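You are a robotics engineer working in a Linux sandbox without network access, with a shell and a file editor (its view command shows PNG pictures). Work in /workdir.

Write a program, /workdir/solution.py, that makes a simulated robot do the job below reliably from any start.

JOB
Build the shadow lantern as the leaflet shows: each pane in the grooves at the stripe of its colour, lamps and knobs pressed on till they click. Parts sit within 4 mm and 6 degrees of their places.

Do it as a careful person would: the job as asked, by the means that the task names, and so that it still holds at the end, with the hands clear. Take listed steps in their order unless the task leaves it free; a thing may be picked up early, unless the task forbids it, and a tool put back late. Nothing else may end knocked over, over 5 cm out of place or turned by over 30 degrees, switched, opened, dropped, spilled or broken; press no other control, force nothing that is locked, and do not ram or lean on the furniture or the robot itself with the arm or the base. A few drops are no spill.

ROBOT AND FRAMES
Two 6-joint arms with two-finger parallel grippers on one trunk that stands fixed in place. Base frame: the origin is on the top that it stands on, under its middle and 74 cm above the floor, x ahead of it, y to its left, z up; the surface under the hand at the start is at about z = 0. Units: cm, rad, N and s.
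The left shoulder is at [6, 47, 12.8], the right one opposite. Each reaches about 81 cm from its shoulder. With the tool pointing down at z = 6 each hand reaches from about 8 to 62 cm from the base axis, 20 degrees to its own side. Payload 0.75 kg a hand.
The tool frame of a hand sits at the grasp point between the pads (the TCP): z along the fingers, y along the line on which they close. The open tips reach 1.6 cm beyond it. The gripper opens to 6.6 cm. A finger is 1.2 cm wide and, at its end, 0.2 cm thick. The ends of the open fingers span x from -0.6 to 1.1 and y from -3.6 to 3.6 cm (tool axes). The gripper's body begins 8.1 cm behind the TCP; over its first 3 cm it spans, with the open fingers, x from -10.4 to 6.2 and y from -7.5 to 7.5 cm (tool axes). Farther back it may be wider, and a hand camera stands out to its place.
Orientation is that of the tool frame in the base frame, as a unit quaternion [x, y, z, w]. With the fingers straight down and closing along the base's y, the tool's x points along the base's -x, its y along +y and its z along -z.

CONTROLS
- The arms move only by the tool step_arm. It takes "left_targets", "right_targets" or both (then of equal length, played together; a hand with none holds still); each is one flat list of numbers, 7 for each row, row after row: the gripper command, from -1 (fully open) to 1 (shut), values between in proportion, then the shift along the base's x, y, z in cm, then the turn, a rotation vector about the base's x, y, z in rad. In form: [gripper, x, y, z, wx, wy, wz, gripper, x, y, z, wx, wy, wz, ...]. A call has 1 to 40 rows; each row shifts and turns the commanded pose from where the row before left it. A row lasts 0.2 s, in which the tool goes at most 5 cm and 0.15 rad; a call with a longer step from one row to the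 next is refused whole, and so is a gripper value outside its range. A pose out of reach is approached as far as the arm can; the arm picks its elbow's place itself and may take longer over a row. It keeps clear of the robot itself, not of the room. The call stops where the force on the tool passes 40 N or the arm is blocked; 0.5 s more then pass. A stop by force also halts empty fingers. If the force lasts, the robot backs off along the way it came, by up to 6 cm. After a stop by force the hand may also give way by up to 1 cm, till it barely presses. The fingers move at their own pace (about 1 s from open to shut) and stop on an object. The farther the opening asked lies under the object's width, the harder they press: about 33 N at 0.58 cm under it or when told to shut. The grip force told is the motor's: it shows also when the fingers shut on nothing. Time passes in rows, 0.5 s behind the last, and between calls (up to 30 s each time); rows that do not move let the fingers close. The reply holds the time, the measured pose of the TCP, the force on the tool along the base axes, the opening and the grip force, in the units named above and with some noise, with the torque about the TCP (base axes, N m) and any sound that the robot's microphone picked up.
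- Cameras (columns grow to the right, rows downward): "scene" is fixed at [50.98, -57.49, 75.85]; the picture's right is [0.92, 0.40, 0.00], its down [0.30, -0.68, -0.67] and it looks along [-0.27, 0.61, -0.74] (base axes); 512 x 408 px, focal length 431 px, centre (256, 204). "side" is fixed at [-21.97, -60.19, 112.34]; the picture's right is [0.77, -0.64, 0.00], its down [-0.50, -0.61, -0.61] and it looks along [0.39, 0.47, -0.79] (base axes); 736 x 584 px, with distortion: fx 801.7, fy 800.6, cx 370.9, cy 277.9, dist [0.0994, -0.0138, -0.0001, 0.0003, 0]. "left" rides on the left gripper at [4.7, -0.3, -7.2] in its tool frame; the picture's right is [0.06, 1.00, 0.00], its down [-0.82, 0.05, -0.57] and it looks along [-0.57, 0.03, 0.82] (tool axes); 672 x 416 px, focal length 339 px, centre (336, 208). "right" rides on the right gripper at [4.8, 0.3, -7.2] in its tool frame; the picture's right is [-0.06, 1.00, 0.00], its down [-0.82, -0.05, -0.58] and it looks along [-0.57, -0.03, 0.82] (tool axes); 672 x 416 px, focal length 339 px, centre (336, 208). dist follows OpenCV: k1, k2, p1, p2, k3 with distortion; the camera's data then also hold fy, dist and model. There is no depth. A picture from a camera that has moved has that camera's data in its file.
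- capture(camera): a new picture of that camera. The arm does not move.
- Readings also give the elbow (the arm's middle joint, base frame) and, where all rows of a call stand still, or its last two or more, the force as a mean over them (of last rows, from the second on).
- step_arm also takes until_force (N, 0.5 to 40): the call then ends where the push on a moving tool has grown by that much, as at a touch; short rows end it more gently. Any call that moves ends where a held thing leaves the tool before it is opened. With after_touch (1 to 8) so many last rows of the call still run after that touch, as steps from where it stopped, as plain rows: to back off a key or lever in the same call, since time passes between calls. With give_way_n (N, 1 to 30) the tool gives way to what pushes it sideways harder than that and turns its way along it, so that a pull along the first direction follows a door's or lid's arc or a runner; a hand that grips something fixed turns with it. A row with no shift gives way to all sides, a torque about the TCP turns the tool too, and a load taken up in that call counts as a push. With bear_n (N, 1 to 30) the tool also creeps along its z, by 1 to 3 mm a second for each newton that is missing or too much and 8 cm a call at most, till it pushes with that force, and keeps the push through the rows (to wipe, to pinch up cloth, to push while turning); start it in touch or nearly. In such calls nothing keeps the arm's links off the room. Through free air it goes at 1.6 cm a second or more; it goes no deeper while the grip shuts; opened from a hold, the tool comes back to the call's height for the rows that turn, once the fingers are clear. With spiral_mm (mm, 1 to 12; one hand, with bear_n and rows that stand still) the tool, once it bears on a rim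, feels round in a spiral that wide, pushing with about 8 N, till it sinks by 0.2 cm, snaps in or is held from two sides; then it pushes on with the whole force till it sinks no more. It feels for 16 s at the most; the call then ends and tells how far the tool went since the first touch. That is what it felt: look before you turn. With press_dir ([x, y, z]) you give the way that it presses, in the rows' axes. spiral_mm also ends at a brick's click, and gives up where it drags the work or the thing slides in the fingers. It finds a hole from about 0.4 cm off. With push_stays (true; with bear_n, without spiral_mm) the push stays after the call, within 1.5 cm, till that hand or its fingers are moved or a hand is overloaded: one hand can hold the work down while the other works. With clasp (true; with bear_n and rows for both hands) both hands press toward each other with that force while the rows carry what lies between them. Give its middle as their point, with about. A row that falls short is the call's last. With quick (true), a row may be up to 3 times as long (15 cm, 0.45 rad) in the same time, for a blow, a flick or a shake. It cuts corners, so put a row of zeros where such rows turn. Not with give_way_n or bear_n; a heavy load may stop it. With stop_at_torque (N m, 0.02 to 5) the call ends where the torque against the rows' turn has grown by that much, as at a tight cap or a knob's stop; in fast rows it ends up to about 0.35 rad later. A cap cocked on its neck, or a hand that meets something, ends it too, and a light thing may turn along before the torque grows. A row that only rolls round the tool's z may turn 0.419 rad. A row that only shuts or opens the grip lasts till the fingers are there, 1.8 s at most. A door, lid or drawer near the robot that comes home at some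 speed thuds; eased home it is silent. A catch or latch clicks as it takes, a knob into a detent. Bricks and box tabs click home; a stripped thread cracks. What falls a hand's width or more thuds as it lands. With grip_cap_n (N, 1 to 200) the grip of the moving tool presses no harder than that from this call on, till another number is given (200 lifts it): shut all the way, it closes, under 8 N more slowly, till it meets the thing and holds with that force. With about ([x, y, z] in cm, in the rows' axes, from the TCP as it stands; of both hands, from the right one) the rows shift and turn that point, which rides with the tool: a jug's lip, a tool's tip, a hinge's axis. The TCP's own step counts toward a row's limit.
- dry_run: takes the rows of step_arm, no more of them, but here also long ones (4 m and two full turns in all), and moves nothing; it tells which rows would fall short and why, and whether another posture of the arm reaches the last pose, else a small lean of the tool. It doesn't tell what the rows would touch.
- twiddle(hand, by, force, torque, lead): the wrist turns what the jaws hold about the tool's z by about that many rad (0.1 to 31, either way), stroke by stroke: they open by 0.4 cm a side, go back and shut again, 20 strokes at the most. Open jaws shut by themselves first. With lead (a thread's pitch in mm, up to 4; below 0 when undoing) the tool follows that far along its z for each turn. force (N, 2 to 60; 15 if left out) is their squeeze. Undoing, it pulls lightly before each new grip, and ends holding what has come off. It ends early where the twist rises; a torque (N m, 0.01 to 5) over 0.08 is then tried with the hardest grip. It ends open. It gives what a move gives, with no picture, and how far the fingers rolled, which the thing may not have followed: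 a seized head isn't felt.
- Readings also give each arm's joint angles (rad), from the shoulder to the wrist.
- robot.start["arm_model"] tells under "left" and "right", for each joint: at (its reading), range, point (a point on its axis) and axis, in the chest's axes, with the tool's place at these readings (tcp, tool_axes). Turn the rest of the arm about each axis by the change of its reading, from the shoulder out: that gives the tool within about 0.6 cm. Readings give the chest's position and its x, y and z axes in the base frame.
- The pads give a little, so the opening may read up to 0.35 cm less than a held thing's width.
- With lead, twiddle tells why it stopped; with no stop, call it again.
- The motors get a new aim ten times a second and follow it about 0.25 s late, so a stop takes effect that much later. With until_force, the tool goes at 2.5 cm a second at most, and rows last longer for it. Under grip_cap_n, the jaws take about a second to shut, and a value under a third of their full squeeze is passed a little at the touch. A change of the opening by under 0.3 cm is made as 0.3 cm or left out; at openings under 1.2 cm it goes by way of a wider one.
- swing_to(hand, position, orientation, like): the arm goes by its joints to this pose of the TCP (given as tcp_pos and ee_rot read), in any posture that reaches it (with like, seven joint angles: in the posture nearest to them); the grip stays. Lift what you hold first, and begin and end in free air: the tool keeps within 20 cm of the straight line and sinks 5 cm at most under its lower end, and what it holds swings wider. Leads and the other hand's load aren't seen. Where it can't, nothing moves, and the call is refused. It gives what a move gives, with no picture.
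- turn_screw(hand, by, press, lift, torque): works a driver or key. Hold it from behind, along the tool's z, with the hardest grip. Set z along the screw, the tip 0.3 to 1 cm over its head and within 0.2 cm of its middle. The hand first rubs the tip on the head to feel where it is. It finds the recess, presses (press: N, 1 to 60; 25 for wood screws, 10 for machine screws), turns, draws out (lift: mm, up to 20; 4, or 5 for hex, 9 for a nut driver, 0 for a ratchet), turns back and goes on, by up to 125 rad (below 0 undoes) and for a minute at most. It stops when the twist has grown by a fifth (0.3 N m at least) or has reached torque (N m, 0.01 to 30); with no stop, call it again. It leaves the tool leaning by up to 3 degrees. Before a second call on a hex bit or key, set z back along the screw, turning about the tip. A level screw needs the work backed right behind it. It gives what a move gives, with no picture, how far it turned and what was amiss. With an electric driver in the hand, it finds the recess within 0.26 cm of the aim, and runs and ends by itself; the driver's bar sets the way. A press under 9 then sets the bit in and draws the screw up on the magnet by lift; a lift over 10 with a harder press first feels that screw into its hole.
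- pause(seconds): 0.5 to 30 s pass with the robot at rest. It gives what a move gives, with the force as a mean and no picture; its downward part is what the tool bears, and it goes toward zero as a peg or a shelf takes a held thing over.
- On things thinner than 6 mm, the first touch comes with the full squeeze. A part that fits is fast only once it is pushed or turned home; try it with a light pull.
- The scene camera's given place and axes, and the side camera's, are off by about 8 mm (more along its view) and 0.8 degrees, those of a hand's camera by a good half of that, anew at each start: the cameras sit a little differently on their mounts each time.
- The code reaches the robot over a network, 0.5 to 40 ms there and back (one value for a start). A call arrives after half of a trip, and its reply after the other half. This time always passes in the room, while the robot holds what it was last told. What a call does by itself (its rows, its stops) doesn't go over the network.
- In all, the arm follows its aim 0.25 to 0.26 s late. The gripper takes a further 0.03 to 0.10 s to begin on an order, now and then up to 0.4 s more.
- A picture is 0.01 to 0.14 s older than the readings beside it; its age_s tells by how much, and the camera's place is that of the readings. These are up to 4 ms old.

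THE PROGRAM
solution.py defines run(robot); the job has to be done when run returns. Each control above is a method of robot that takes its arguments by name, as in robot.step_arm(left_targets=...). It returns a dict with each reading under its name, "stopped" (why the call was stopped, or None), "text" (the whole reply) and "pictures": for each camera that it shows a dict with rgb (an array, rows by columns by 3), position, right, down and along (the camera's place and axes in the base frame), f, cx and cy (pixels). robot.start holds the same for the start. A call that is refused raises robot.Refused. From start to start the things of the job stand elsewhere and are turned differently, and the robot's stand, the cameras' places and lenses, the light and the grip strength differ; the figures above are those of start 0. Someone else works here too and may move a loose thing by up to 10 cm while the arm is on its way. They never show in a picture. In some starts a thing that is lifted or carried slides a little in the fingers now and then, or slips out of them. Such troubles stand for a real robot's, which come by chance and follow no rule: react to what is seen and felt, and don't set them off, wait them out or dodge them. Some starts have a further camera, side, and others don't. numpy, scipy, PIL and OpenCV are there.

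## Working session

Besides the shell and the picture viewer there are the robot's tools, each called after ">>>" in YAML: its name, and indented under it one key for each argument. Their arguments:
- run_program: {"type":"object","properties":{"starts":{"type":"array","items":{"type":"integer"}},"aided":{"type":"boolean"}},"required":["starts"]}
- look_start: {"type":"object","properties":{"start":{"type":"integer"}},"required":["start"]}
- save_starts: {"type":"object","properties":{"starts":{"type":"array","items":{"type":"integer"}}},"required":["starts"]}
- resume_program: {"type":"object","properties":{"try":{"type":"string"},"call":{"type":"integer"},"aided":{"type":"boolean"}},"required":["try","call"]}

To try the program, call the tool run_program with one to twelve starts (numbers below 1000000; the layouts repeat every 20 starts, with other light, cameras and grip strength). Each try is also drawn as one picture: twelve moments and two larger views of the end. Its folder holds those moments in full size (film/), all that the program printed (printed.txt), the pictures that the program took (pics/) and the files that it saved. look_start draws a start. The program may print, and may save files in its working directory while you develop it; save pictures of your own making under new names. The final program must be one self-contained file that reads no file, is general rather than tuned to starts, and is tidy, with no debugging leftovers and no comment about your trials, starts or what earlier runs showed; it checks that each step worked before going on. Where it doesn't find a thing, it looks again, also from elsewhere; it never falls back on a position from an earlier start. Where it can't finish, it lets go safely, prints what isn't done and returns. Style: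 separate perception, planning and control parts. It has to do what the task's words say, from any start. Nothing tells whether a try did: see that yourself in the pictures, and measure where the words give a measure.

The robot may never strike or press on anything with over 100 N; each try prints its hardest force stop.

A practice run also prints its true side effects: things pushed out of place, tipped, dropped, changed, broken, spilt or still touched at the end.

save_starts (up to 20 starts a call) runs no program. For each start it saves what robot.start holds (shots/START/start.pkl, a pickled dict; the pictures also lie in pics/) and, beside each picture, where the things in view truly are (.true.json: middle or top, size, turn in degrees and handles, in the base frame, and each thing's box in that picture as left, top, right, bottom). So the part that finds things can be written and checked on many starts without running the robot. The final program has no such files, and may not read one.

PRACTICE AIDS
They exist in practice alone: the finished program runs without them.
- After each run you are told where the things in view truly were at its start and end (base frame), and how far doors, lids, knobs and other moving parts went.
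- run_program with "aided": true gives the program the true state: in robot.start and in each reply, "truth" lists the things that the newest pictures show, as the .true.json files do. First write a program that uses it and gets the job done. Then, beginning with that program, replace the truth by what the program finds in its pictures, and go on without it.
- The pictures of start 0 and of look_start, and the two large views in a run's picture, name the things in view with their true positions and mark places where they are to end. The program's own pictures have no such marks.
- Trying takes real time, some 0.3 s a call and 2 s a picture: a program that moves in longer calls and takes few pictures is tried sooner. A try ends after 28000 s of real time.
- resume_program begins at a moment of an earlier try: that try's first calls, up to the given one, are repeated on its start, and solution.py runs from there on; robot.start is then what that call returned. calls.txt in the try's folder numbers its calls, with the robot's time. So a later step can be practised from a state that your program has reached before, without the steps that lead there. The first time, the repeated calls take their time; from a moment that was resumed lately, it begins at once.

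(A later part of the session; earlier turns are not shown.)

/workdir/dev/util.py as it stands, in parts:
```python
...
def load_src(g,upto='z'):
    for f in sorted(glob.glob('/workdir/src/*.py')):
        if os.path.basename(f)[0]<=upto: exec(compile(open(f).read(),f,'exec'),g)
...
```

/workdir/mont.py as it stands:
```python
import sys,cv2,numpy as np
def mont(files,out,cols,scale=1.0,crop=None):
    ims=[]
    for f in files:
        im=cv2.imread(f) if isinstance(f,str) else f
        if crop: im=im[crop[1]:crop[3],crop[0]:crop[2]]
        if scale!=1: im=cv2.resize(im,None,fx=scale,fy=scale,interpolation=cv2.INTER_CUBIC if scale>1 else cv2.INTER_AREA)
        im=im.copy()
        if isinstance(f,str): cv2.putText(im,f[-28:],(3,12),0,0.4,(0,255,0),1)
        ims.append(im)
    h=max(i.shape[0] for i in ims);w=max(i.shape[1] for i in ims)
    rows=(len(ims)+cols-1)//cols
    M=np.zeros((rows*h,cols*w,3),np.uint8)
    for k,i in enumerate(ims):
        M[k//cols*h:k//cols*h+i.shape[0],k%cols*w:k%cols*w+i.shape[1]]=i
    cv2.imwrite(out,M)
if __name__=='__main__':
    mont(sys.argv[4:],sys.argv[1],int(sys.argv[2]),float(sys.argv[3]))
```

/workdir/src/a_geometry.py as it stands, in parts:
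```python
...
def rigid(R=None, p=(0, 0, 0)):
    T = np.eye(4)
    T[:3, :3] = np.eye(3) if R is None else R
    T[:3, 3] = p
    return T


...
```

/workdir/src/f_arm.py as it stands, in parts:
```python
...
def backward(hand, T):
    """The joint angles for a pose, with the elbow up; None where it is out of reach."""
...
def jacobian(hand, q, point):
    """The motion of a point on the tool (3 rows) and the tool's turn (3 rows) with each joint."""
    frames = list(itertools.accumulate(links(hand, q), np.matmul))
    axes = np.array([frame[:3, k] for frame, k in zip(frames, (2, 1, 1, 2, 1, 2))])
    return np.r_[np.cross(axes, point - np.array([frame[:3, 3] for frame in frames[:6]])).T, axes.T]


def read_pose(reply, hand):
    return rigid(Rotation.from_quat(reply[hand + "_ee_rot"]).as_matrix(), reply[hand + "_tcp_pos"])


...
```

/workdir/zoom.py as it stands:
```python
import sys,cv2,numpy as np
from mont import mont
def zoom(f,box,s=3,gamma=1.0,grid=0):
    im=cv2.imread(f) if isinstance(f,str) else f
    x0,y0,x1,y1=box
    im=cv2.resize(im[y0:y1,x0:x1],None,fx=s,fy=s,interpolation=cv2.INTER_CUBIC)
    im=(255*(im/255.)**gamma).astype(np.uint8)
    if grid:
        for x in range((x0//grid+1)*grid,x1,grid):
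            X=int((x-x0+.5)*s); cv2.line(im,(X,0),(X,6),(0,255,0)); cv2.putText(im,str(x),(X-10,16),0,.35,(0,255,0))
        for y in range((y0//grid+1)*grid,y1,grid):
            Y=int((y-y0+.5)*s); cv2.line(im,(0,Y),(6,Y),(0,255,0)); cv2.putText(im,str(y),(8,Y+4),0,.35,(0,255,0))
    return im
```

```bash
cd /workdir; cat src/d_fitting.py; cat dev/util.py
```

```text
# ======================================================================================
# Perception 3: one joint belief about all poses, corrected by the edges in pictures
# ======================================================================================

class Pose:
    """A link in a chain of rigid transforms."""

    def __init__(self, T):
        self.T = self.mean = T


def composed(chain):
    T = np.eye(4)
    for pose in chain:
        T = T @ pose.T
    return T


def spread(shift, rise, lean, turn):
    """Standard deviations for a pose whose z is upright: cm, cm, degrees, degrees."""
    return np.array([shift, shift, rise, lean * DEG, lean * DEG, turn * DEG])


class Belief:
    """The uncertain poses, with the joint covariance of their twists."""

    def __init__(self):
        self.poses, self.cov = [], np.zeros((0, 0))

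    def _span(self, pose):
        return 6 * self.poses.index(pose) + np.arange(6)

    def add(self, T, deviations):
        self.poses.append(Pose(T))
        self.cov = np.pad(self.cov, (0, 6))
        self.loosen(self.poses[-1], deviations)
        return self.poses[-1]

    def drop(self, pose):
        if pose in self.poses:
            span = self._span(pose)
            self.cov = np.delete(np.delete(self.cov, span, 0), span, 1)
            self.poses.remove(pose)

    def loosen(self, pose, deviations):
        span = self._span(pose)
        self.cov[span, span] += np.square(deviations)

    def sensitivity(self, viewer, chain):
        """How a chain's end moves against a viewer's, in its own axes, with all the twists."""
        result = np.zeros((6, len(self.cov)))
        from_world = inverse(composed(chain))
        for poses, sign in ((chain, 1), (viewer, -1)):
            T = from_world
            for pose in poses:
                T = T @ pose.T
                if pose in self.poses:
                    result[:, self._span(pose)] += sign * adjoint(T)
        return result

    def try_out(self, twists):
        for pose, twist in zip(self.poses, np.reshape(twists, (-1, 6))):
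            pose.T = nudged(pose.mean, twist)

    def revert(self):
        for pose in self.poses:
            pose.T = pose.mean

    def accept(self, fit):
        self.try_out(fit.twists)
        self.cov = self.informed(fit.information)
        for pose in self.poses:
            pose.mean = pose.T

    def informed(self, information):
        cov = np.linalg.solve(np.eye(len(self.cov)) + self.cov @ information, self.cov)
        return (cov + cov.T) / 2


class Item:
    """A shape at the end of a chain of poses. It is fitted, or it only hides others."""

    def __init__(self, shape, chain, fitted=True, margin=0.1):
        self.shape, self.chain, self.fitted, self.margin = shape, tuple(chain), fitted, margin

    @property
    def T(self):
        return composed(self.chain)


class Shot:
    """A picture, the chain of poses that leads to its camera, and the items it may show."""

    def __init__(self, picture, chain, items=()):
        self.rgb = None
        if "rgb" in picture:
            self.rgb = np.asarray(picture["rgb"], np.float32)
            self.log = np.log(cv2.GaussianBlur(self.rgb, (0, 0), 1.3) + 14)
        self.focal, self.centre = picture["f"], np.array([picture["cx"], picture["cy"]]) - 0.5
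        self.size = 2 * self.centre + 1
        self.chain, self.items = tuple(chain), list(items)
        self.freeze()

    def freeze(self):
        """Notes where the camera and the items are by the present poses."""
        self.T = composed(self.chain)
        self.placed = {item: inverse(self.T) @ item.T for item in self.items}

    def pixels(self, seen):
        return seen[..., :2] / np.maximum(seen[..., 2:], 1e-3) * self.focal + self.centre

    def project(self, points):
        return self.pixels(apply(inverse(self.T), points))

    def inside(self, pixels, border=3):
        return ((pixels > border) & (pixels < self.size - 1 - border)).all(-1)

    def hidden(self, seen, owner=None):
        """Which of these points, in the camera's frame, lie behind some item."""
        result, ways = np.zeros(len(seen), bool), unit(seen)
        for item, T in self.placed.items():
            low, high = item.shape.hull.low.min(0), item.shape.hull.high.max(0)
            middle, bound = apply(T, (low + high) / 2), np.linalg.norm(high - low) / 2 + item.margin
            near = np.flatnonzero(~result & (middle @ middle - (ways @ middle) ** 2 < bound ** 2))
            rays, eye = seen[near] @ T[:3, :3], -T[:3, 3] @ T[:3, :3]
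            for solid in item.shape.solids if len(near) else ():
                planes = solid.planes
                room = (-0.05 if item is owner else item.margin) - planes[:, 3] - planes[:, :3] @ eye
                speed = rays @ planes[:, :3].T + 1e-12
                when = room / speed
                enter = np.where(speed < 0, when, 0).max(1)
                result[near[enter < np.where(speed > 0, when, 1).min(1).clip(max=1)]] = True
        return result


def sample(image, points):
    points = np.asarray(points, np.float32)
    return cv2.remap(image, points[..., 0], points[..., 1], cv2.INTER_LINEAR, borderMode=cv2.BORDER_REPLICATE)


class Contour:
    """The visible edge points of one item in one shot, and where the picture has them."""

    BIAS = np.array([0.35, 0.15, 0.15])  # px, common to all points: across the edges, rightward, downward

    def __init__(self, shot, item, gap=3.5, framed=True):
        self.shot, self.item = shot, item
        T = shot.placed[item]
        rows, shown = item.shape.outline(inverse(T)[:3, 3])
        seen = apply(T, rows[:, :3])
        pixel = shot.pixels(seen)
        along, inward = (shot.pixels(seen + 0.01 * rows[:, k:k + 3] @ T[:3, :3].T) - pixel for k in (3, 6))
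        length = np.linalg.norm(along, axis=1) * 100 * rows[:, 10]
        index = np.flatnonzero(shown & (seen[:, 2] > 2) & (shot.inside(pixel) | (not framed)))
        index = index[np.diff(np.cumsum(np.minimum(length[index], gap)) // gap, prepend=0) > 0]
        self.index = index = index[~shot.hidden(seen[index], item)]
        self.points, self.kind = rows[index, :3], rows[index, 9].astype(int)
        self.pixel, self.along = pixel[index], unit(along[index])
        normal = self.along[:, ::-1] * (1, -1)
        self.normal = normal * np.sign((normal * inward[index]).sum(1, keepdims=True) + 1e-12)
        self.target, self.quality = self.pixel, np.zeros(len(index))

    def __len__(self):
        return len(self.index)

    def contrast(self, inner, outer):
        """How well the log colours on both sides suit each point's kind, from -1 to 1."""
        change = inner - outer
        signed = (change @ CONTRASTS[self.kind][:, :, None])[..., 0]
        signed[self.kind == ANY] = 2 * np.linalg.norm(change[self.kind == ANY], axis=-1)
        return np.tanh(signed * 1.5)

    def support(self, at, span):
        """The contrast found with the points at these pixels, given as points x trials x 2."""
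        normal = span * self.normal[:, None]
        return self.contrast(sample(self.shot.log, at + normal), sample(self.shot.log, at - normal))

    def match(self, reach):
        """Finds the best edge across each point, within about reach pixels."""
        steps = np.arange(-np.ceil(reach) - 4, np.ceil(reach) + 5)
        across = self.pixel[:, None] + steps[:, None] * self.normal[:, None]
        colour = sum(sample(self.shot.rgb, across + k * self.along[:, None]) for k in (-1.5, -0.5, 0.5, 1.5)) / 4
        slope = np.linalg.norm(colour[:, 2:] - colour[:, :-2], axis=2) / 2
        before, peak, after = slope[:, :-2], slope[:, 1:-1], slope[:, 2:]
        log = np.log(colour + 14)
        quality = self.contrast(log[:, 3:-1] + log[:, 4:], log[:, 1:-3] + log[:, :-4]).clip(0)
        quality *= (peak >= before) & (peak > after)
        quality *= np.clip((peak - 2) / 5, 0, 1)
        place = steps[2:-2] + 0.5 * (before - after) / np.minimum(before - 2 * peak + after, -1e-6)
        best = (quality * np.sqrt(peak) * np.exp(-np.minimum((place / reach) ** 2, 30))).argmax(1)
        rows = np.arange(len(best))
        self.quality = quality[rows, best]
        self.target = self.pixel + (place[rows, best] * (self.quality > 0))[:, None] * self.normal

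    def flow(self):
        """The derivatives of the points' pixels by the item's twist."""
        T = self.shot.placed[self.item]
        seen = apply(T, self.points)
        lens = np.zeros((len(seen), 2, 3))
        lens[:, 0, 0] = lens[:, 1, 1] = 1
        lens[:, :, 2] = -seen[:, :2] / seen[:, 2:]
        lens = lens @ T[:3, :3] * (self.shot.focal / seen[:, 2, None, None])
        return np.concatenate([lens, np.cross(self.points[:, None], lens)], 2)

    def misses(self):
        return ((self.target - self.shot.pixels(apply(self.shot.placed[self.item], self.points))) * self.normal).sum(1)

    def evidence(self, weight):
        """The information on the item's twist and the pull on it, less what a bias would explain."""
        slope = np.c_[np.einsum("nj,njk->nk", self.normal, self.flow()), np.ones(len(self)), self.normal]
        both = slope.T @ (weight[:, None] * np.c_[slope, self.misses()])
        both = both[:6] - both[:6, 6:9] @ np.linalg.solve(both[6:, 6:9] + np.diag(self.BIAS ** -2), both[6:])
        return both[:, :6], both[:, 9]

    def hits(self):
        """For each point, how surely the picture has its edge where the fit puts it."""
        return np.minimum(self.quality * 2, 1) * (np.abs(self.misses()) < 1.4)


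def contours_of(shots, gap=3.5):
    for shot in shots:
        shot.freeze()
    found = [Contour(shot, item, gap) for shot in shots for item in shot.items if item.fitted]
    return [contour for contour in found if len(contour) > 3]


class Fit:
    """Finds the twists that lay the items' edges on those in the shots; the belief stays as it is."""

    def __init__(self, belief, shots, reaches=(6, 3.5, 2, 1.5), twists=None):
        self.twists = np.zeros(len(belief.cov)) if twists is None else twists
        belief.try_out(self.twists)
        for reach in reaches:
            self.contours = contours_of(shots)
            links = [belief.sensitivity(c.shot.chain, c.item.chain) for c in self.contours]
            for contour in self.contours:
                contour.match(reach)
            for scale in (reach, reach / 2, max(reach / 3, 0.6)):
                self._step(belief, links, scale)
                for shot in shots:
                    shot.freeze()
        self.hits = [contour.hits() for contour in self.contours]
        self.score = sum(hits.sum() for hits in self.hits) - self.strain
        belief.revert()

    def _step(self, belief, links, scale):
        count = len(self.twists)
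        self.information, pull = np.zeros((count, count)), np.zeros(count)
        for contour, link in zip(self.contours, links):
            weight = contour.quality / (1 + (contour.misses() / scale) ** 2) ** 1.5 / max(scale, 0.8) ** 2
            information, push = contour.evidence(weight)
            self.information += link.T @ information @ link
            pull += link.T @ push
        force = np.linalg.solve(np.eye(count) + self.information @ belief.cov, pull + self.information @ self.twists)
        self.twists = belief.cov @ force
        self.strain = force @ self.twists
        belief.try_out(self.twists)

    def share(self, *items):
        """The share of these items' visible edge points that were found, and their count."""
        hits = np.concatenate([[]] + [h for c, h in zip(self.contours, self.hits) if c.item in items or not items])
        return (hits.mean() if len(hits) else 0.0), len(hits)


def search(belief, shots, keep=3, twists=None, cov=None):
    """Like Fit, but first sweeps the poses over all that the belief allows."""
    twists = np.zeros(len(belief.cov)) if twists is None else twists
    belief.try_out(twists)
    contours = contours_of(shots, gap=8)
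    if not contours:
        return Fit(belief, shots, (1.5,), twists)
    values, vectors = np.linalg.eigh(belief.cov if cov is None else cov)
    root = vectors * np.sqrt(values.clip(0))
    flows = [c.flow() @ (belief.sensitivity(c.shot.chain, c.item.chain) @ root) for c in contours]
    across = np.concatenate([np.einsum("nj,njk->nk", c.normal, flow) for c, flow in zip(contours, flows)])
    _, sizes, ways = np.linalg.svd(across / np.sqrt(len(across)), full_matrices=False)
    sizes, ways = sizes[:4], ways[:4]
    pitch = 2.2
    while np.prod(2 * (3 * sizes // pitch) + 1) > 9000:
        pitch *= 1.1
    grid = [np.arange(-(3 * size // pitch), 3 * size // pitch + 1) * pitch / max(size, 1e-6) for size in sizes]
    trials = np.array(list(itertools.product(*grid)))
    trials = trials[np.linalg.norm(trials, axis=1) < 3.3]
    support = -0.5 * np.square(trials).sum(1)
    for contour, flow in zip(contours, flows):
        at = contour.pixel[:, None] + (flow @ ways.T @ trials.T).transpose(0, 2, 1)
        support += (contour.support(at, max(2, pitch * 0.7)) * contour.shot.inside(at, 0)).sum(0)
    fits = []
    while len(fits) < keep and np.isfinite(support.max()):
        k = support.argmax()
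        fits.append(Fit(belief, shots, (max(5, pitch * 1.5), 3), twists + root @ (ways.T @ trials[k])))
        taken = np.linalg.norm((trials - trials[k]) * sizes, axis=1) < 2.2 * pitch
        support[taken | (support < 0.7 * support[k])] = -np.inf
    return Fit(belief, shots, (3, 2, 1.5), max(fits, key=lambda fit: fit.score).twists)


def sweep(shots, shape, level, period, area, pitch):
    """Where in the area an upright shape may stand, by the shots' edges: (x, y, yaw), the best first."""
    reach = np.linalg.norm(shape.corners[:, :2], axis=1).max()
    yaws = np.linspace(0, period, int(period * reach / pitch / 1.3) + 1, endpoint=False)
    tile = int(8 / pitch)
    xs, ys = (low + pitch * np.arange(-((low - high) // (pitch * tile)) * tile) for low, high in area)
    votes, counts = np.zeros((2, len(xs), len(ys), len(yaws)))
    for shot in shots:
        shot.freeze()
        rows, columns = np.mgrid[0:shot.size[1]:4, 0:shot.size[0]:4]
        rays = np.dstack([(np.dstack([columns, rows]) - shot.centre) / shot.focal, np.ones(rows.shape)])
        clear = ~shot.hidden(rays.reshape(-1, 3) * 14).reshape(rows.shape)
        clear = np.pad(clear[1:-1, 1:-1], 1).astype(np.float32)
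        alone = copy.copy(shot)
        for i, j in itertools.product(range(0, len(xs), tile), range(0, len(ys), tile)):
            spots = np.array(list(itertools.product(xs[i:i + tile], ys[j:j + tile], [level])))
            middle = spots.mean(0)
            depth = apply(inverse(shot.T), middle)[2]
            if not 8 < depth < 60 or not shot.inside(shot.project(middle), -(4 + reach / 2) * shot.focal / depth):
                continue
            shifts = ((spots - middle) @ shot.T[:3, :3]).astype(np.float32)
            for k, yaw in enumerate(yaws):
                item = Item(shape, [Pose(upright(*middle, yaw))])
                alone.items = [item]
                alone.freeze()
                contour = Contour(alone, item, max(0.25, reach / 6) * shot.focal / depth, framed=False)
                if len(contour) < 4:
                    continue
                at = shot.pixels(apply(alone.placed[item], contour.points).astype(np.float32)[:, None] + shifts)
                shown = sample(clear, at / 4)
                support = contour.support(at, max(2.0, 0.7 * pitch * shot.focal / depth))
                votes[i:i + tile, j:j + tile, k] += (support * shown).mean(0).reshape(tile, tile)
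                counts[i:i + tile, j:j + tile, k] += shown.mean(0).reshape(tile, tile)
    score = votes / (counts + 0.6)
    for _ in range(12):
        i, j, k = np.unravel_index(score.argmax(), score.shape)
        if score[i, j, k] < 0.15:
            return
        yield xs[i], ys[j], yaws[k], score[i, j, k]
        near = np.hypot(*np.meshgrid(xs - xs[i], ys - ys[j], indexing="ij")) < max(1.0, reach / 4)
        score[near[:, :, None] & (np.abs(wrapped(yaws - yaws[k], period or 1)) < 15 * DEG)] = 0
import sys,glob,json,pickle,re,os
import numpy as np, cv2
np.set_printoptions(linewidth=200,suppress=True,precision=3)
sys.path[:0]=['/workdir/dev','/workdir']
from mont import mont
from zoom import zoom
def load_src(g,upto='z'):
    for f in sorted(glob.glob('/workdir/src/*.py')):
        if os.path.basename(f)[0]<=upto: exec(compile(open(f).read(),f,'exec'),g)
def picfile(f):
    j=json.load(open(f[:-4]+'.json')); j['rgb']=cv2.imread(f)[...,::-1]; return j
def camT(p):
    R=np.array([p['right'],p['down'],p['along']]).T; u,_,v=np.linalg.svd(R); T=np.eye(4); T[:3,:3]=u@v; T[:3,3]=p['position']; return T
def overlay(shot,fit,s=2,box=None,gamma=.7):
    im=cv2.resize(shot.rgb[...,::-1].astype(np.uint8),None,fx=s,fy=s,interpolation=cv2.INTER_CUBIC); im=(255*(im/255.)**gamma).astype(np.uint8)
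    for c in (fit.contours if hasattr(fit,'contours') else fit):
        if c.shot is not shot: continue
        for u,h in zip(c.motion([])[0],c.hits()):
            cv2.circle(im,(int((u[0]+.5)*s*8-4),int((u[1]+.5)*s*8-4)),7,(0,255,0) if h>.3 else (255,0,255),-1,cv2.LINE_AA,3)
    if box is not None: im=im[int(box[1]*s):int(box[3]*s),int(box[0]*s):int(box[2]*s)]
    return im
def refine(g,shots,free,builders,D,names,reaches=(4,3,2,2,1.5),sig=1.0,quiet=False):
    """builders: {key: fn(D)->shape}; items carry .key"""
    free=list(free); D0=dict(D)
    for reach in reaches:
        S={k:b(D) for k,b in builders.items()}
        for s in shots:
            for it in s.items:
                if getattr(it,'key',None) in S: it.shape=S[it.key]
        cs=g['contours_of'](shots); P=[]
        for n in names:
            E=dict(D); E[n]+=1e-5; P.append({k:b(E) for k,b in builders.items()})
        nf=6*len(free); H=np.zeros((nf+len(names),)*2); H[:nf,:nf]=g['block_diagonal']([np.linalg.inv(p.cov) for p in free]); H[nf:,nf:]=np.eye(len(names))/sig**2
        b=-H@np.r_[np.ravel([g['twist_between'](p.mean,p.T) for p in free]),[D[n]-D0[n] for n in names]]; ms=[]
        for c in cs:
            c.match(reach); px,der=c.motion(free); J=np.zeros((len(c),len(H))); J[:,:nf]=np.einsum('nj,njk->nk',c.normal,der)
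            key=getattr(c.item,'key',None)
            if key in S:
                T=g['inverse'](c.shot.T)@c.item.T; eye=g['inverse'](T)[:3,3]; r0=S[key].outline(eye)[0]
                for k in range(len(names)):
                    r=P[k][key].outline(eye)[0]
                    if r.shape==r0.shape: J[:,nf+k]=((c.shot.pixels(g['apply'](T,r[c.index,:3]))-px)*c.normal).sum(1)/1e-5
                    else: print('count changed',names[k])
            m=c.misses(px); w=c.quality/(1+(m/max(reach/2,.6))**2)**1.5; H+=J.T@(w[:,None]*J); b+=J.T@(w*m); ms.append(m[c.quality>.3])
        x=np.linalg.solve(H,b)
        for p,t in zip(free,x[:nf].reshape(-1,6)): p.T=g['nudged'](p.T,t)
        for n,v in zip(names,x[nf:]): D[n]+=v
    sd=np.sqrt(np.diag(np.linalg.inv(H)))[nf:]
    if not quiet: print('med',np.median(abs(np.concatenate(ms))).round(3),' '.join(f'{n}={D[n]:.3f}({s:.3f})' for n,s in zip(names,sd)))
    return cs
```

View /workdir/start0/pics/000_scene.png

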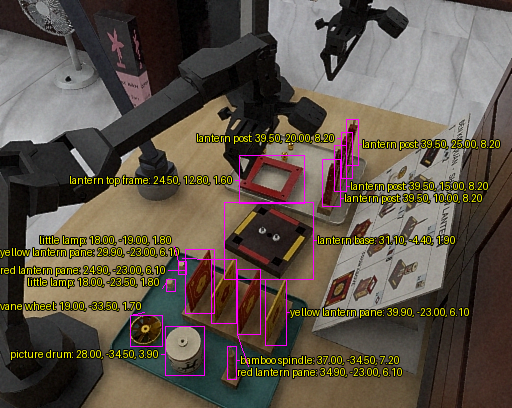

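```bash
cd /workdir; ls v | head -80; ls runs/005_start4 runs/005_start4/pics | head -80; cat dev/xlib.py dev/c4.py; cat mont.py zoom.py; cat shots/0/pics/000_scene.true.json | head -c 3000; ls shots/0 shots/0/pics
```

```text
a.png
b.png
runs/005_start4:
calls.txt
film
film.png
log.pkl
pics
printed.txt
solution.py

runs/005_start4/pics:
000_left.json
000_left.png
000_right.json
000_right.png
000_scene.json
000_scene.png
000_side.json
000_side.png
005_right.json
005_right.png
007_right.json
007_right.png
009_right.json
009_right.png
011_right.json
011_right.png
014_right.json
014_right.png
016_right.json
016_right.png
018_right.json
018_right.png
020_right.json
020_right.png
024_right.json
024_right.png
026_right.json
026_right.png
028_right.json
028_right.png
031_right.json
031_right.png
033_right.json
033_right.png
035_right.json
035_right.png
038_right.json
038_right.png
040_right.json
040_right.png
042_right.json
042_right.png
046_right.json
046_right.png
048_right.json
048_right.png
052_right.json
052_right.png
055_right.json
055_right.png
059_right.json
059_right.png
061_right.json
061_right.png
064_right.json
064_right.png
069_left.json
069_left.png
073_left.json
073_left.png
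075_left.json
075_left.png
078_left.json
078_left.png
081_left.json
081_left.png
083_left.json
083_left.png
085_left.json
085_left.png
import numpy as np, pickle, time
from scipy.spatial.transform import Rotation as Rot
DOWN=np.array([[-1.,0,0],[0,1,0],[0,0,-1]])
def rz(d): return Rot.from_euler('z',d,degrees=True).as_matrix()
def ry(d): return Rot.from_euler('y',d,degrees=True).as_matrix()
def rx(d): return Rot.from_euler('x',d,degrees=True).as_matrix()
class X:
    def __init__(s,robot):
        s.r=robot; s.last=robot.start; s.log=[]; s.g={'left':-1,'right':-1}
        s.cmd={h:s.pose(h) for h in('left','right')}
    def pose(s,h):
        return np.array(s.last[h+'_tcp_pos'],float),Rot.from_quat(s.last[h+'_ee_rot']).as_matrix()
    def rec(s,tag,rep):
        s.log.append((tag,rep,{h:(s.cmd[h][0].copy(),s.cmd[h][1].copy()) for h in s.cmd}))
    def go(s,h,p,R=None,g=None,v=4.0,w=0.14,hold=0,tag='',**kw):
        p0,R0=s.cmd[h]; p=np.array(p,float); R=R0 if R is None else R
        if g is not None: s.g[h]=g
        rv=Rot.from_matrix(R@R0.T).as_rotvec()
        n=int(max(1,np.ceil(np.linalg.norm(p-p0)/v),np.ceil(np.linalg.norm(rv)/w)))
        rows=[s.g[h],*((p-p0)/n),*(rv/n)]*n+[s.g[h],0,0,0,0,0,0]*hold
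        t=time.time()
        s.last=s.r.step_arm(**{h+'_targets':[float(x) for x in rows]},**kw)
        s.cmd[h]=(p,R)
        q,Q=s.pose(h)
        print(tag,h,'cmd',p.round(2),'err',(q-p).round(2),np.degrees(Rot.from_matrix(Q@R.T).as_rotvec()).round(2),'F',s.last[h+'_ft_force'],'gap',s.last[h+'_finger_gap'],'stop',s.last['stopped'],'pics',list(s.last.get('pictures',{})),'t',s.last['clock'])
        s.rec('go'+tag,s.last)
        return s.last
    def cap(s,c,tag=''):
        r=s.r.capture(camera=c); s.rec('cap'+tag,r); return r
    def save(s,n='log.pkl'): pickle.dump(s.log,open(n,'wb'))
SH={'left':np.array([6,47,12.8]),'right':np.array([6,-47,12.8])}
def toolR(az,tilt):
    """tool leaning outward by tilt toward azimuth az; camera on the near side"""
    return rz(az)@ry(-tilt)@DOWN
def reach(h,p,R): return np.linalg.norm(np.array(p)-20*R[:,2]-SH[h])
def lookpose(target,az,tilt,dist,ang=25):
    R=toolR(az,tilt); a=np.radians(ang)
    c=np.array(target)-dist*(R@np.array([-np.sin(a),0,np.cos(a)]))
    return c-R@np.array([4.75,0,-7.2]),R
_go=X.go
def go2(s,h,p,R=None,**kw):
    R=s.cmd[h][1] if R is None else R
    d=reach(h,p,R)
    if d>60: print('SKIP unreachable',h,p,d); return None
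    r=_go(s,h,p,R,**kw)
    extra=[l for l in r['text'].split('\n') if ':' not in l or 'reach' in l or 'sound' in l or 'stop' in l]
    if extra: print('   ',extra)
    return r
X.go=go2
from util import *; load_src(globals())
import kin
out=pickle.load(open('dev/c1.pkl','rb'))
def feats(h,q,dq,which):
    J=kin.jac(h,q); p,R=kin.fk(h,q); cols=[];pri=[]
    def add(c,s): cols.append(c); pri.append(s)
    for k in range(6): add(J[:,k],.03)
    if 'base' in which:
        for k in range(3): add(np.eye(6)[k],.06 if k<2 else .01)
        add(np.r_[np.cross([0,0,1],p-[25,0,0]),0,0,1],.006)
    if 'mount' in which:
        for k in range(3):
            add(np.r_[R[:,k],0,0,0],.15); add(np.r_[np.cross(R[:,k],R@[-4.7,0,7.2]),R[:,k]],.01)
    if 'sag' in which:
        G=kin.grav(h,q)@np.array([.5,1.,1.,0])
        for k in range(1,5): add(J[:,k]*G[k],.1)
    if 'sag2' in which:
        G=kin.grav(h,q)
        for k in range(3,6): add(J[:,k]*G[k,3],.1)
    if 'lash' in which:
        for k in range(6): add(J[:,k]*np.sign(dq[k]),.01)
    if 'gl' in which:
        G=kin.grav(h,q)@np.array([0,0,1.,.3])
        for k in range(3,6): add(J[:,k]*np.tanh(G[k]/.01),.01)
    if 'gain' in which:
        for k in range(6): add(J[:,k]*q[k],.02)
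    if 'harm' in which:
        for k in range(6): add(J[:,k]*np.sin(q[k]),.02);add(J[:,k]*np.cos(q[k]),.02)
    if 'harm2' in which:
        for k in range(6): add(J[:,k]*np.sin(2*q[k]),.01);add(J[:,k]*np.cos(2*q[k]),.01)
    if 'dh' in which:
        _,_,A,O=kin.fk(h,q,True)
        R0=kin.Rz(q[0]);R1=R0@kin.Ry(q[1]);R2=R1@kin.Ry(q[2]);R3=R2@kin.Rz(q[3]);R4=R3@kin.Ry(q[4])
        for Rk,o in((np.eye(3),O[0]),(R0,O[0]),(R1,O[2]),(R2,O[3]),(R3,O[3]),(R4,O[3])):
            for k in range(3): add(np.r_[Rk[:,k],0,0,0],.1); add(np.r_[np.cross(Rk[:,k],p-o),Rk[:,k]],.003)
    return np.array(cols).T,np.array(pri)
def run(which,show=False):
  res=[]
  for (run,h),Dd in out.items():
    A=[];y=[];W=[];pq=None
    for tag,Tr,Tt,cov,sh,cmd in Dd[:21]:
        q=kin.ik(h,Tr[:3,3],Tr[:3,:3]); dq=q-pq if pq is not None else q*0; pq=q
        if sh[0]<.85: continue
        F,pri=feats(h,q,dq,which); e=np.r_[Tt[:3,3]-Tr[:3,3],rotvec(Tt[:3,:3]@Tr[:3,:3].T)]
        R=Tt[:3,:3]; z=R[:,2]*20; M=np.zeros((6,6)); M[:3,:3]=R; M[3:,3:]=R; M[:3,3:]=np.cross(R.T,z).T
        A.append(F);y.append(e);W.append(np.linalg.inv(M@cov@M.T+np.diag([.04]*3+[.002]*3)**2))
    def solve(ix): return np.linalg.solve(sum(A[i].T@W[i]@A[i] for i in ix)+np.diag(pri**-2.),sum(A[i].T@W[i]@y[i] for i in ix))
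    r=np.array([y[i]-A[i]@solve([j for j in range(len(A)) if j!=i]) for i in range(len(A))]); res.append(r)
    if show: print(run,h,(1000*solve(range(len(A)))).round().astype(int))
  r=np.vstack(res); print(which,'loo rms mm',10*r[:,:3].std(0),'deg',np.degrees(r[:,3:].std(0)))
if __name__=='__main__':
  for w in ['','base mount','base mount sag','base mount sag sag2','base mount lash','base mount gl','base mount gain','base mount harm','base mount dh','base mount sag lash','base mount sag harm','base mount sag harm lash','base mount sag gl lash','base mount sag gl lash harm','base mount sag gl lash harm harm2 dh']: run(w.split())
  run('base mount sag gl lash'.split(),True)
import sys,cv2,numpy as np
def mont(files,out,cols,scale=1.0,crop=None):
    ims=[]
    for f in files:
        im=cv2.imread(f) if isinstance(f,str) else f
        if crop: im=im[crop[1]:crop[3],crop[0]:crop[2]]
        if scale!=1: im=cv2.resize(im,None,fx=scale,fy=scale,interpolation=cv2.INTER_CUBIC if scale>1 else cv2.INTER_AREA)
        im=im.copy()
        if isinstance(f,str): cv2.putText(im,f[-28:],(3,12),0,0.4,(0,255,0),1)
        ims.append(im)
    h=max(i.shape[0] for i in ims);w=max(i.shape[1] for i in ims)
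    rows=(len(ims)+cols-1)//cols
    M=np.zeros((rows*h,cols*w,3),np.uint8)
    for k,i in enumerate(ims):
        M[k//cols*h:k//cols*h+i.shape[0],k%cols*w:k%cols*w+i.shape[1]]=i
    cv2.imwrite(out,M)
if __name__=='__main__':
    mont(sys.argv[4:],sys.argv[1],int(sys.argv[2]),float(sys.argv[3]))
import sys,cv2,numpy as np
from mont import mont
def zoom(f,box,s=3,gamma=1.0,grid=0):
    im=cv2.imread(f) if isinstance(f,str) else f
    x0,y0,x1,y1=box
    im=cv2.resize(im[y0:y1,x0:x1],None,fx=s,fy=s,interpolation=cv2.INTER_CUBIC)
    im=(255*(im/255.)**gamma).astype(np.uint8)
    if grid:
        for x in range((x0//grid+1)*grid,x1,grid):
            X=int((x-x0+.5)*s); cv2.line(im,(X,0),(X,6),(0,255,0)); cv2.putText(im,str(x),(X-10,16),0,.35,(0,255,0))
        for y in range((y0//grid+1)*grid,y1,grid):
            Y=int((y-y0+.5)*s); cv2.line(im,(0,Y),(6,Y),(0,255,0)); cv2.putText(im,str(y),(8,Y+4),0,.35,(0,255,0))
    return im
{"time_s": 0.0, "things": [{"name": "lantern base", "centre": [31.1, -4.4, 1.9], "size": [14.0, 14.0, 3.8], "yaw": 171.0, "tilt": 0, "foot_top_z": [0.0, 3.8], "box": [224, 202, 313, 279]}, {"name": "bamboo spindle", "centre": [37.0, -34.5, 7.2], "size": [1.2, 1.2, 12.9], "yaw": -90.0, "tilt": 0, "foot_top_z": [0.7, 13.6], "box": [227, 346, 236, 379]}, {"name": "picture drum", "centre": [28.0, -34.5, 3.9], "size": [5.8, 5.8, 7.0], "yaw": -90.0, "tilt": 0, "foot_top_z": [0.4, 7.4], "box": [165, 326, 204, 375]}, {"name": "vane wheel", "centre": [19.0, -33.5, 1.7], "size": [5.6, 5.3, 1.0], "yaw": -90.0, "tilt": 0, "foot_top_z": [1.2, 2.2], "box": [130, 315, 162, 346]}, {"name": "lantern post", "centre": [39.5, 25.0, 8.2], "size": [1.8, 1.8, 14.9], "yaw": -90.0, "tilt": 0, "foot_top_z": [0.7, 15.6], "box": [346, 119, 358, 165]}, {"name": "lantern post",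 "centre": [39.5, 20.0, 8.2], "size": [1.8, 1.8, 14.9], "yaw": -90.0, "tilt": 0, "foot_top_z": [0.7, 15.6], "box": [341, 132, 352, 178]}, {"name": "lantern post", "centre": [39.5, 15.0, 8.2], "size": [1.8, 1.8, 14.9], "yaw": -90.0, "tilt": 0, "foot_top_z": [0.7, 15.6], "box": [334, 145, 346, 191]}, {"name": "lantern post", "centre": [39.5, 10.0, 8.2], "size": [1.8, 1.8, 14.9], "yaw": -90.0, "tilt": 0, "foot_top_z": [0.7, 15.6], "box": [322, 159, 340, 206]}, {"name": "red lantern pane", "centre": [24.9, -23.0, 6.1], "size": [8.7, 0.3, 10.7], "yaw": -90.0, "tilt": 1, "foot_top_z": [0.7, 11.4], "box": [185, 249, 214, 313]}, {"name": "yellow lantern pane", "centre": [29.9, -23.0, 6.1], "size": [8.7, 0.3, 10.7], "yaw": -90.0, "tilt": 1, "foot_top_z": [0.7, 11.4], "box": [211, 259, 236, 323]}, {"name": "red lantern pane", "centre": [34.9, -23.0, 6.1], "size": [8.7, 0.3, 10.7], "yaw": -90.0, "tilt": 1, "foot_top_z": [0.7, 11.4], "box": [237, 269, 260, 334]}, {"name": "yellow lantern pane", "centre": [39.9, -23.0, 6.1], "size": [8.7, 0.3, 10.7], "yaw": -90.0, "tilt": 1, "foot_top_z": [0.7, 11.4], "box": [265, 279, 286, 345]}, {"name": "lantern top frame", "centre": [24.5, 12.8, 1.6], "size": [12.2, 12.2, 0.8], "yaw": -90.0, "tilt": 0, "foot_top_z": [1.2, 2.0], "box": [239, 155, 304, 203]}, {"name": "little lamp", "centre": [18.0, -19.0, 1.8], "size": [1.4, 1.4, 2.8], "yaw": -90.0, "tilt": 0, "foot_top_z": [0.4, 3.2], "box": [178, 261, 186, 274]}, {"name": "little lamp", "centre": [18.0, -23.5, 1.8], "size": [1.4, 1.4, 2.8], "yaw": -90.0, "tilt": 0, "foot_top_z": [0.4, 3.2], "box": [166, 279, 175, 291]}, {"name": "gold knob", "centre": [18.5, 26.0, 1.7], "size": [1.7, 1.7, 2.5], "yaw": -90.0, "tilt": 0, "foot_top_z": [0.4, 2.9]}]}shots/0:
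pics
start.pkl

shots/0/pics:
000_left.json
000_left.png
000_left.true.json
000_right.json
000_right.png
000_right.true.json
000_scene.json
000_scene.png
000_scene.true.json
000_side.json
000_side.png
000_side.true.json
```

```bash
cd /workdir; ls runs/005_start4/pics/*.png | wc -l; python3 mont.py v/a.png 4 0.55 $(ls runs/005_start4/pics/*_right.png | sed -n 2,25p); python3 mont.py v/b.png 4 0.55 $(ls runs/005_start4/pics/*_left.png | sed -n 2,21p)
```

```text
40
```

View /workdir/v/a.png

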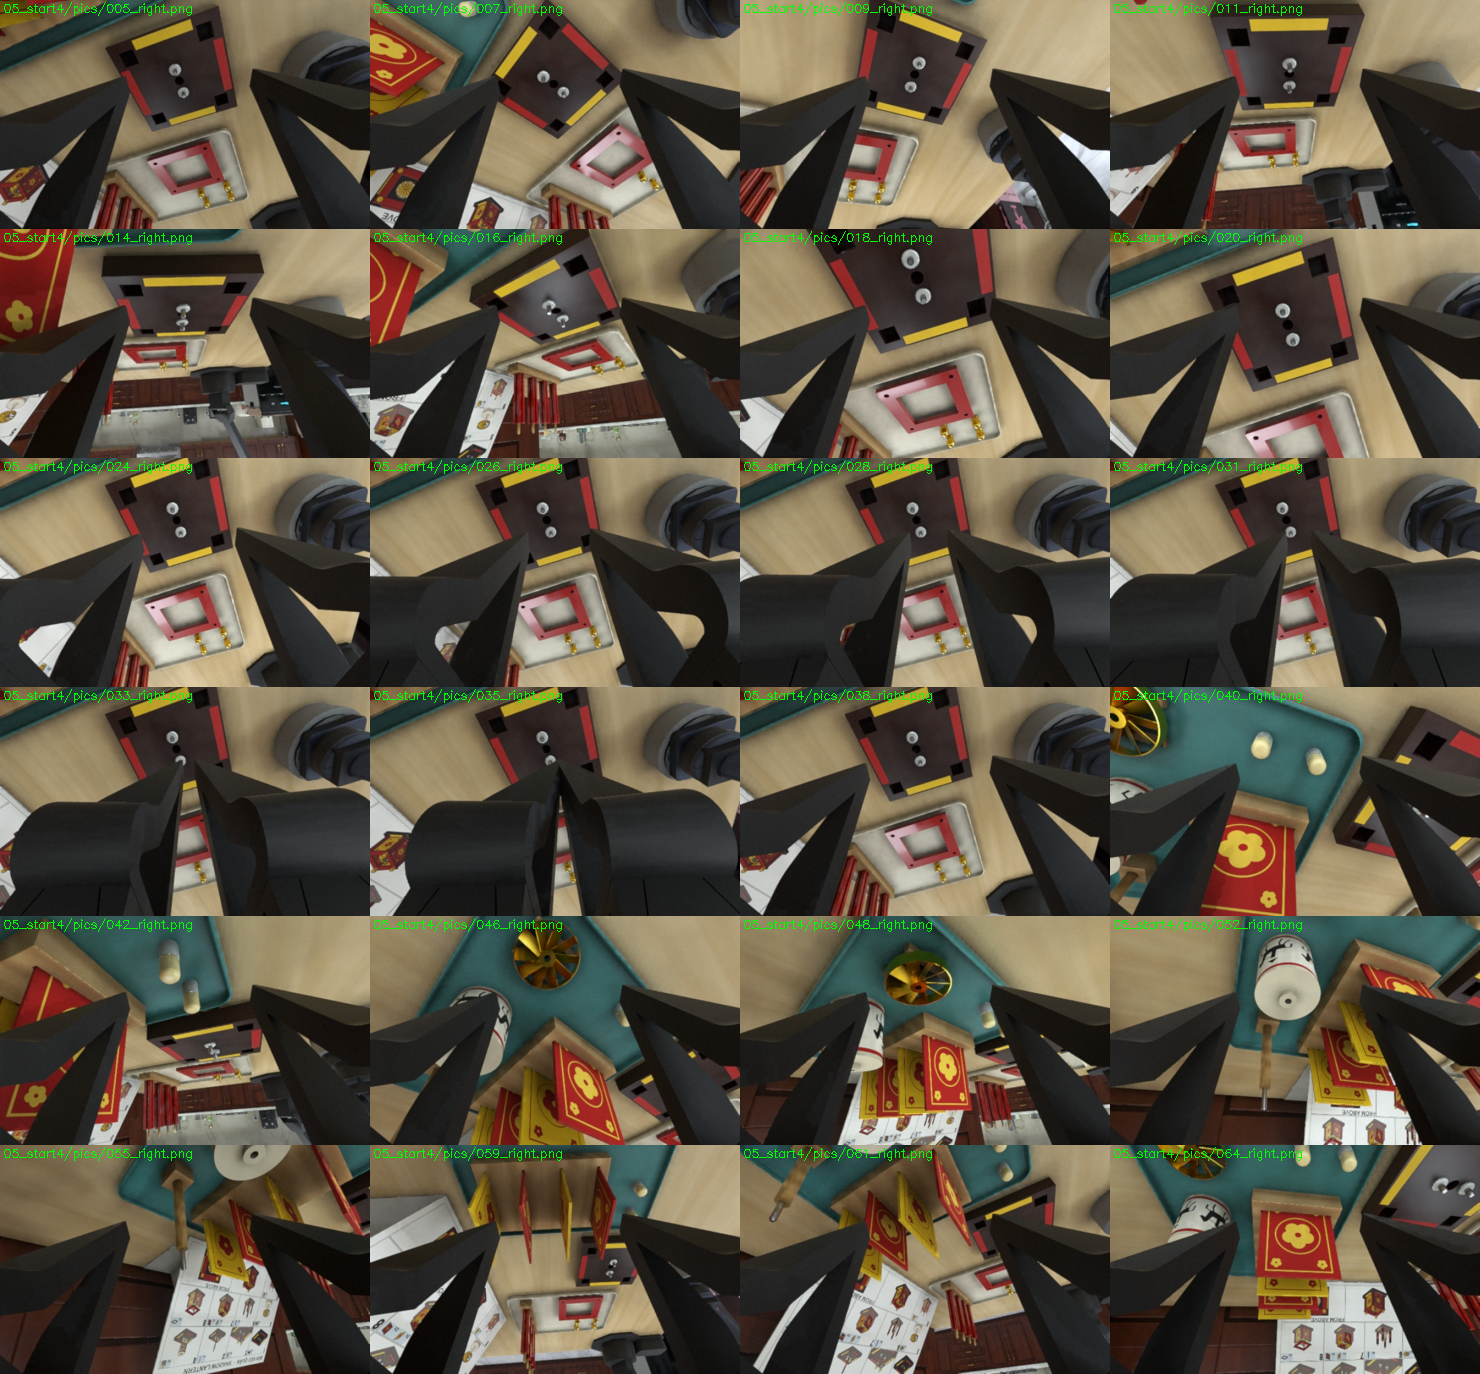

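View /workdir/v/b.png

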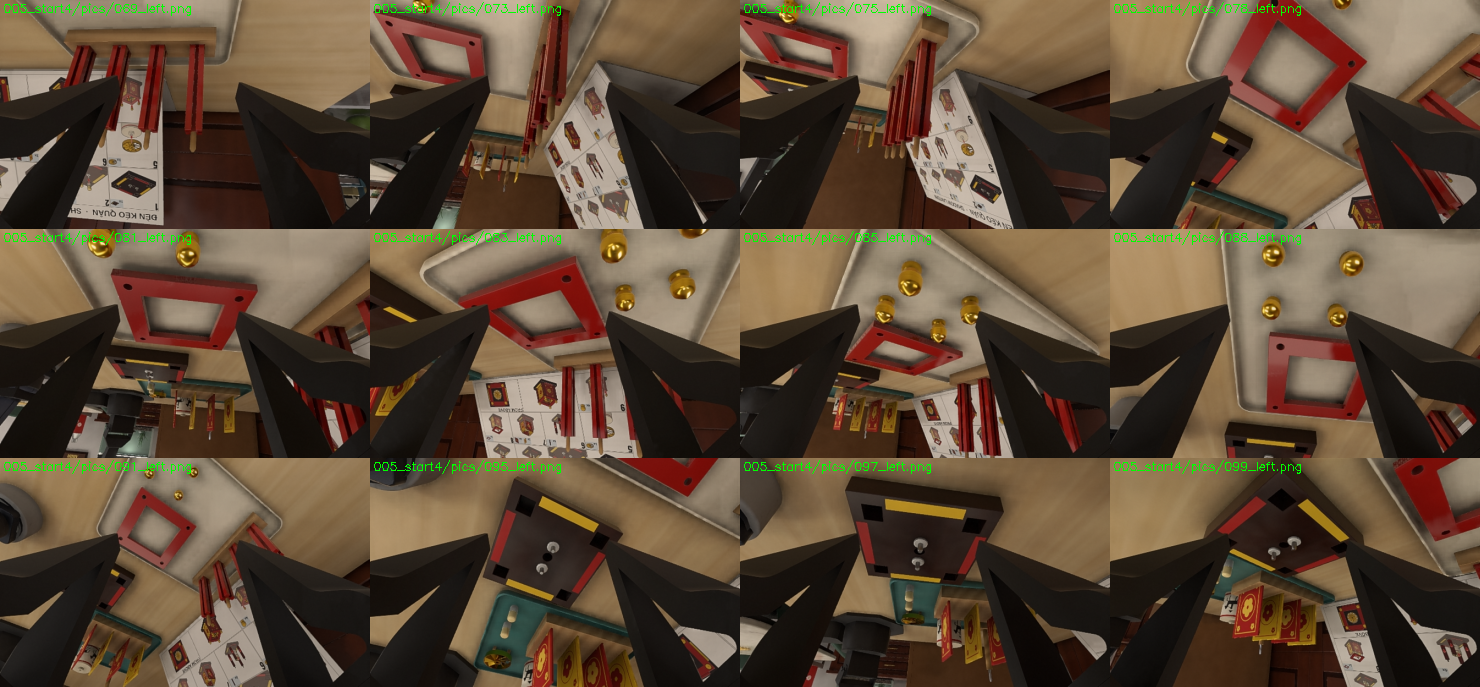

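```bash
cd /workdir; df -h . | tail -1; cat > dev/k1.py <<'E'
from util import *; load_src(globals())
for run in ['006_start2','006_start7','006_start11']:
    L=pickle.load(open(f'runs/{run}/log.pkl','rb'))
    for h in ['left','right']:
        E=[];Tq=[]
        for tag,rep,cmd in L:
            if not tag.startswith('go'): continue
            T=read_pose(rep,h); q=backward(h,T); c=backward(h,rigid(cmd[h][1],cmd[h][0]))
            if c is None: continue
            J=jacobian(h,q,T[:3,3]); J[:3]/=100
            E.append(c-q); Tq.append(J.T@np.r_[rep[h+'_ft_force'],rep[h+'_ft_torque']])
        E=np.array(E);Tq=np.array(Tq); _,i=np.unique(E.round(4),axis=0,return_index=True); E=E[i];Tq=Tq[i]
        out=[]
        for j in range(6):
            a=np.polyfit(E[:,j],Tq[:,j],1); out.append('%7.1f %5.2f r%.2f'%(a[0],a[1],np.corrcoef(E[:,j],Tq[:,j])[0,1]))
        print(run,h,len(E),' |'.join(out))
print([ (k,v) for k,v in L[3][1].items() if k in('taken',)], [r['taken'] for t,r,c in L if 'taken' in r][:2])
print([r['text'] for t,r,c in L if t.startswith('go')][3])
E
python3 dev/k1.py; head -12 solution.py; cat runs/006_start2/calls.txt | head -12 | cut -c1-200
```

```text
/dev/vda        252G  1.9G   80G   3% /
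006_start2 left 48    -7.0  0.01 r-0.09 |    0.1  0.10 r0.00 |  -53.7  0.53 r-0.58 |   -1.8  0.01 r-0.10 |   27.0  0.24 r0.28 |   -1.9 -0.01 r-0.47
006_start2 right 96    -7.0  0.06 r-0.32 |    6.7  0.08 r0.19 |  -56.4  0.67 r-0.63 |    2.7  0.06 r0.26 |   10.9  0.15 r0.28 |   -0.4  0.01 r-0.25
006_start7 left 42    -1.5 -0.04 r-0.03 |   12.5  0.24 r0.38 |  -49.1  0.56 r-0.55 |    2.3 -0.04 r0.15 |   32.8  0.20 r0.36 |   -0.4 -0.00 r-0.12
006_start7 right 99    -6.5  0.06 r-0.19 |    6.5  0.10 r0.15 |  -53.6  0.77 r-0.61 |    1.2  0.03 r0.13 |   12.9  0.20 r0.29 |   -0.3  0.00 r-0.12
006_start11 left 51    -0.9  0.02 r-0.01 |    0.2  0.10 r0.01 |  -40.7  0.18 r-0.59 |   -0.9  0.00 r-0.03 |   35.0  0.11 r0.42 |   -0.9 -0.01 r-0.17
006_start11 right 98     4.5 -0.10 r0.13 |    6.7  0.15 r0.21 |  -55.7  0.74 r-0.72 |   -1.8 -0.04 r-0.12 |   22.4  0.43 r0.52 |   -0.1  0.00 r-0.05
[('taken', '')] ['', '']
clock: 6.9
left_tcp_pos: [20.09, 37.9, 30.4]
left_ee_rot: [0.001, 1.0, 0.001, -0.003]
left_ft_force: [1.1, -0.7, 1.4]
left_ft_torque: [-0.04, -0.08, 0.01]
left_finger_gap: 6.6
left_finger_force: 0.0
left_joint angles: [0.571, -0.586, 0.0, 1.841, 0.002, 1.892, 0.569]
left_elbow: [-3.81, 53.29, 41.1]
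right_tcp_pos: [24.1, -11.85, 17.56]
right_ee_rot: [-0.631, 0.764, 0.112, -0.075]
right_ft_force: [3.5, 3.6, 0.9]
right_ft_torque: [-0.01, 0.0, -0.02]
right_finger_gap: 6.6
right_finger_force: 0.1
right_joint angles: [0.967, 0.18, 0.0, 1.541, 0.257, 1.51, -0.442]
right_elbow: [12.41, -37.81, 41.3]
right joints allow a turn about the tool's z of: [3.491, -2.618]
chest position: [0.0, 0.0, 12.8]
chest axes: [[1.0, 0.0, 0.0], [0.0, 1.0, 0.0], [0.0, 0.0, 1.0]]
import numpy as np, pickle, time
from scipy.spatial.transform import Rotation as Rot
DOWN=np.array([[-1.,0,0],[0,1,0],[0,0,-1]])
def rz(d): return Rot.from_euler('z',d,degrees=True).as_matrix()
def ry(d): return Rot.from_euler('y',d,degrees=True).as_matrix()
def rx(d): return Rot.from_euler('x',d,degrees=True).as_matrix()
class X:
    def __init__(s,robot):
        s.r=robot; s.last=robot.start; s.log=[]; s.g={'left':-1,'right':-1}
        s.cmd={h:s.pose(h) for h in('left','right')}
    def pose(s,h):
        return np.array(s.last[h+'_tcp_pos'],float),Rot.from_quat(s.last[h+'_ee_rot']).as_matrix()
1 1.8 s step_arm
2 3.3 s step_arm
3 5.2 s step_arm
4 5.2 s capture
5 7.2 s step_arm
6 7.2 s capture
7 8.3 s step_arm
8 8.3 s capture
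9 9.9 s step_arm
10 9.9 s capture
11 12.0 s step_arm
12 12.0 s capture
```

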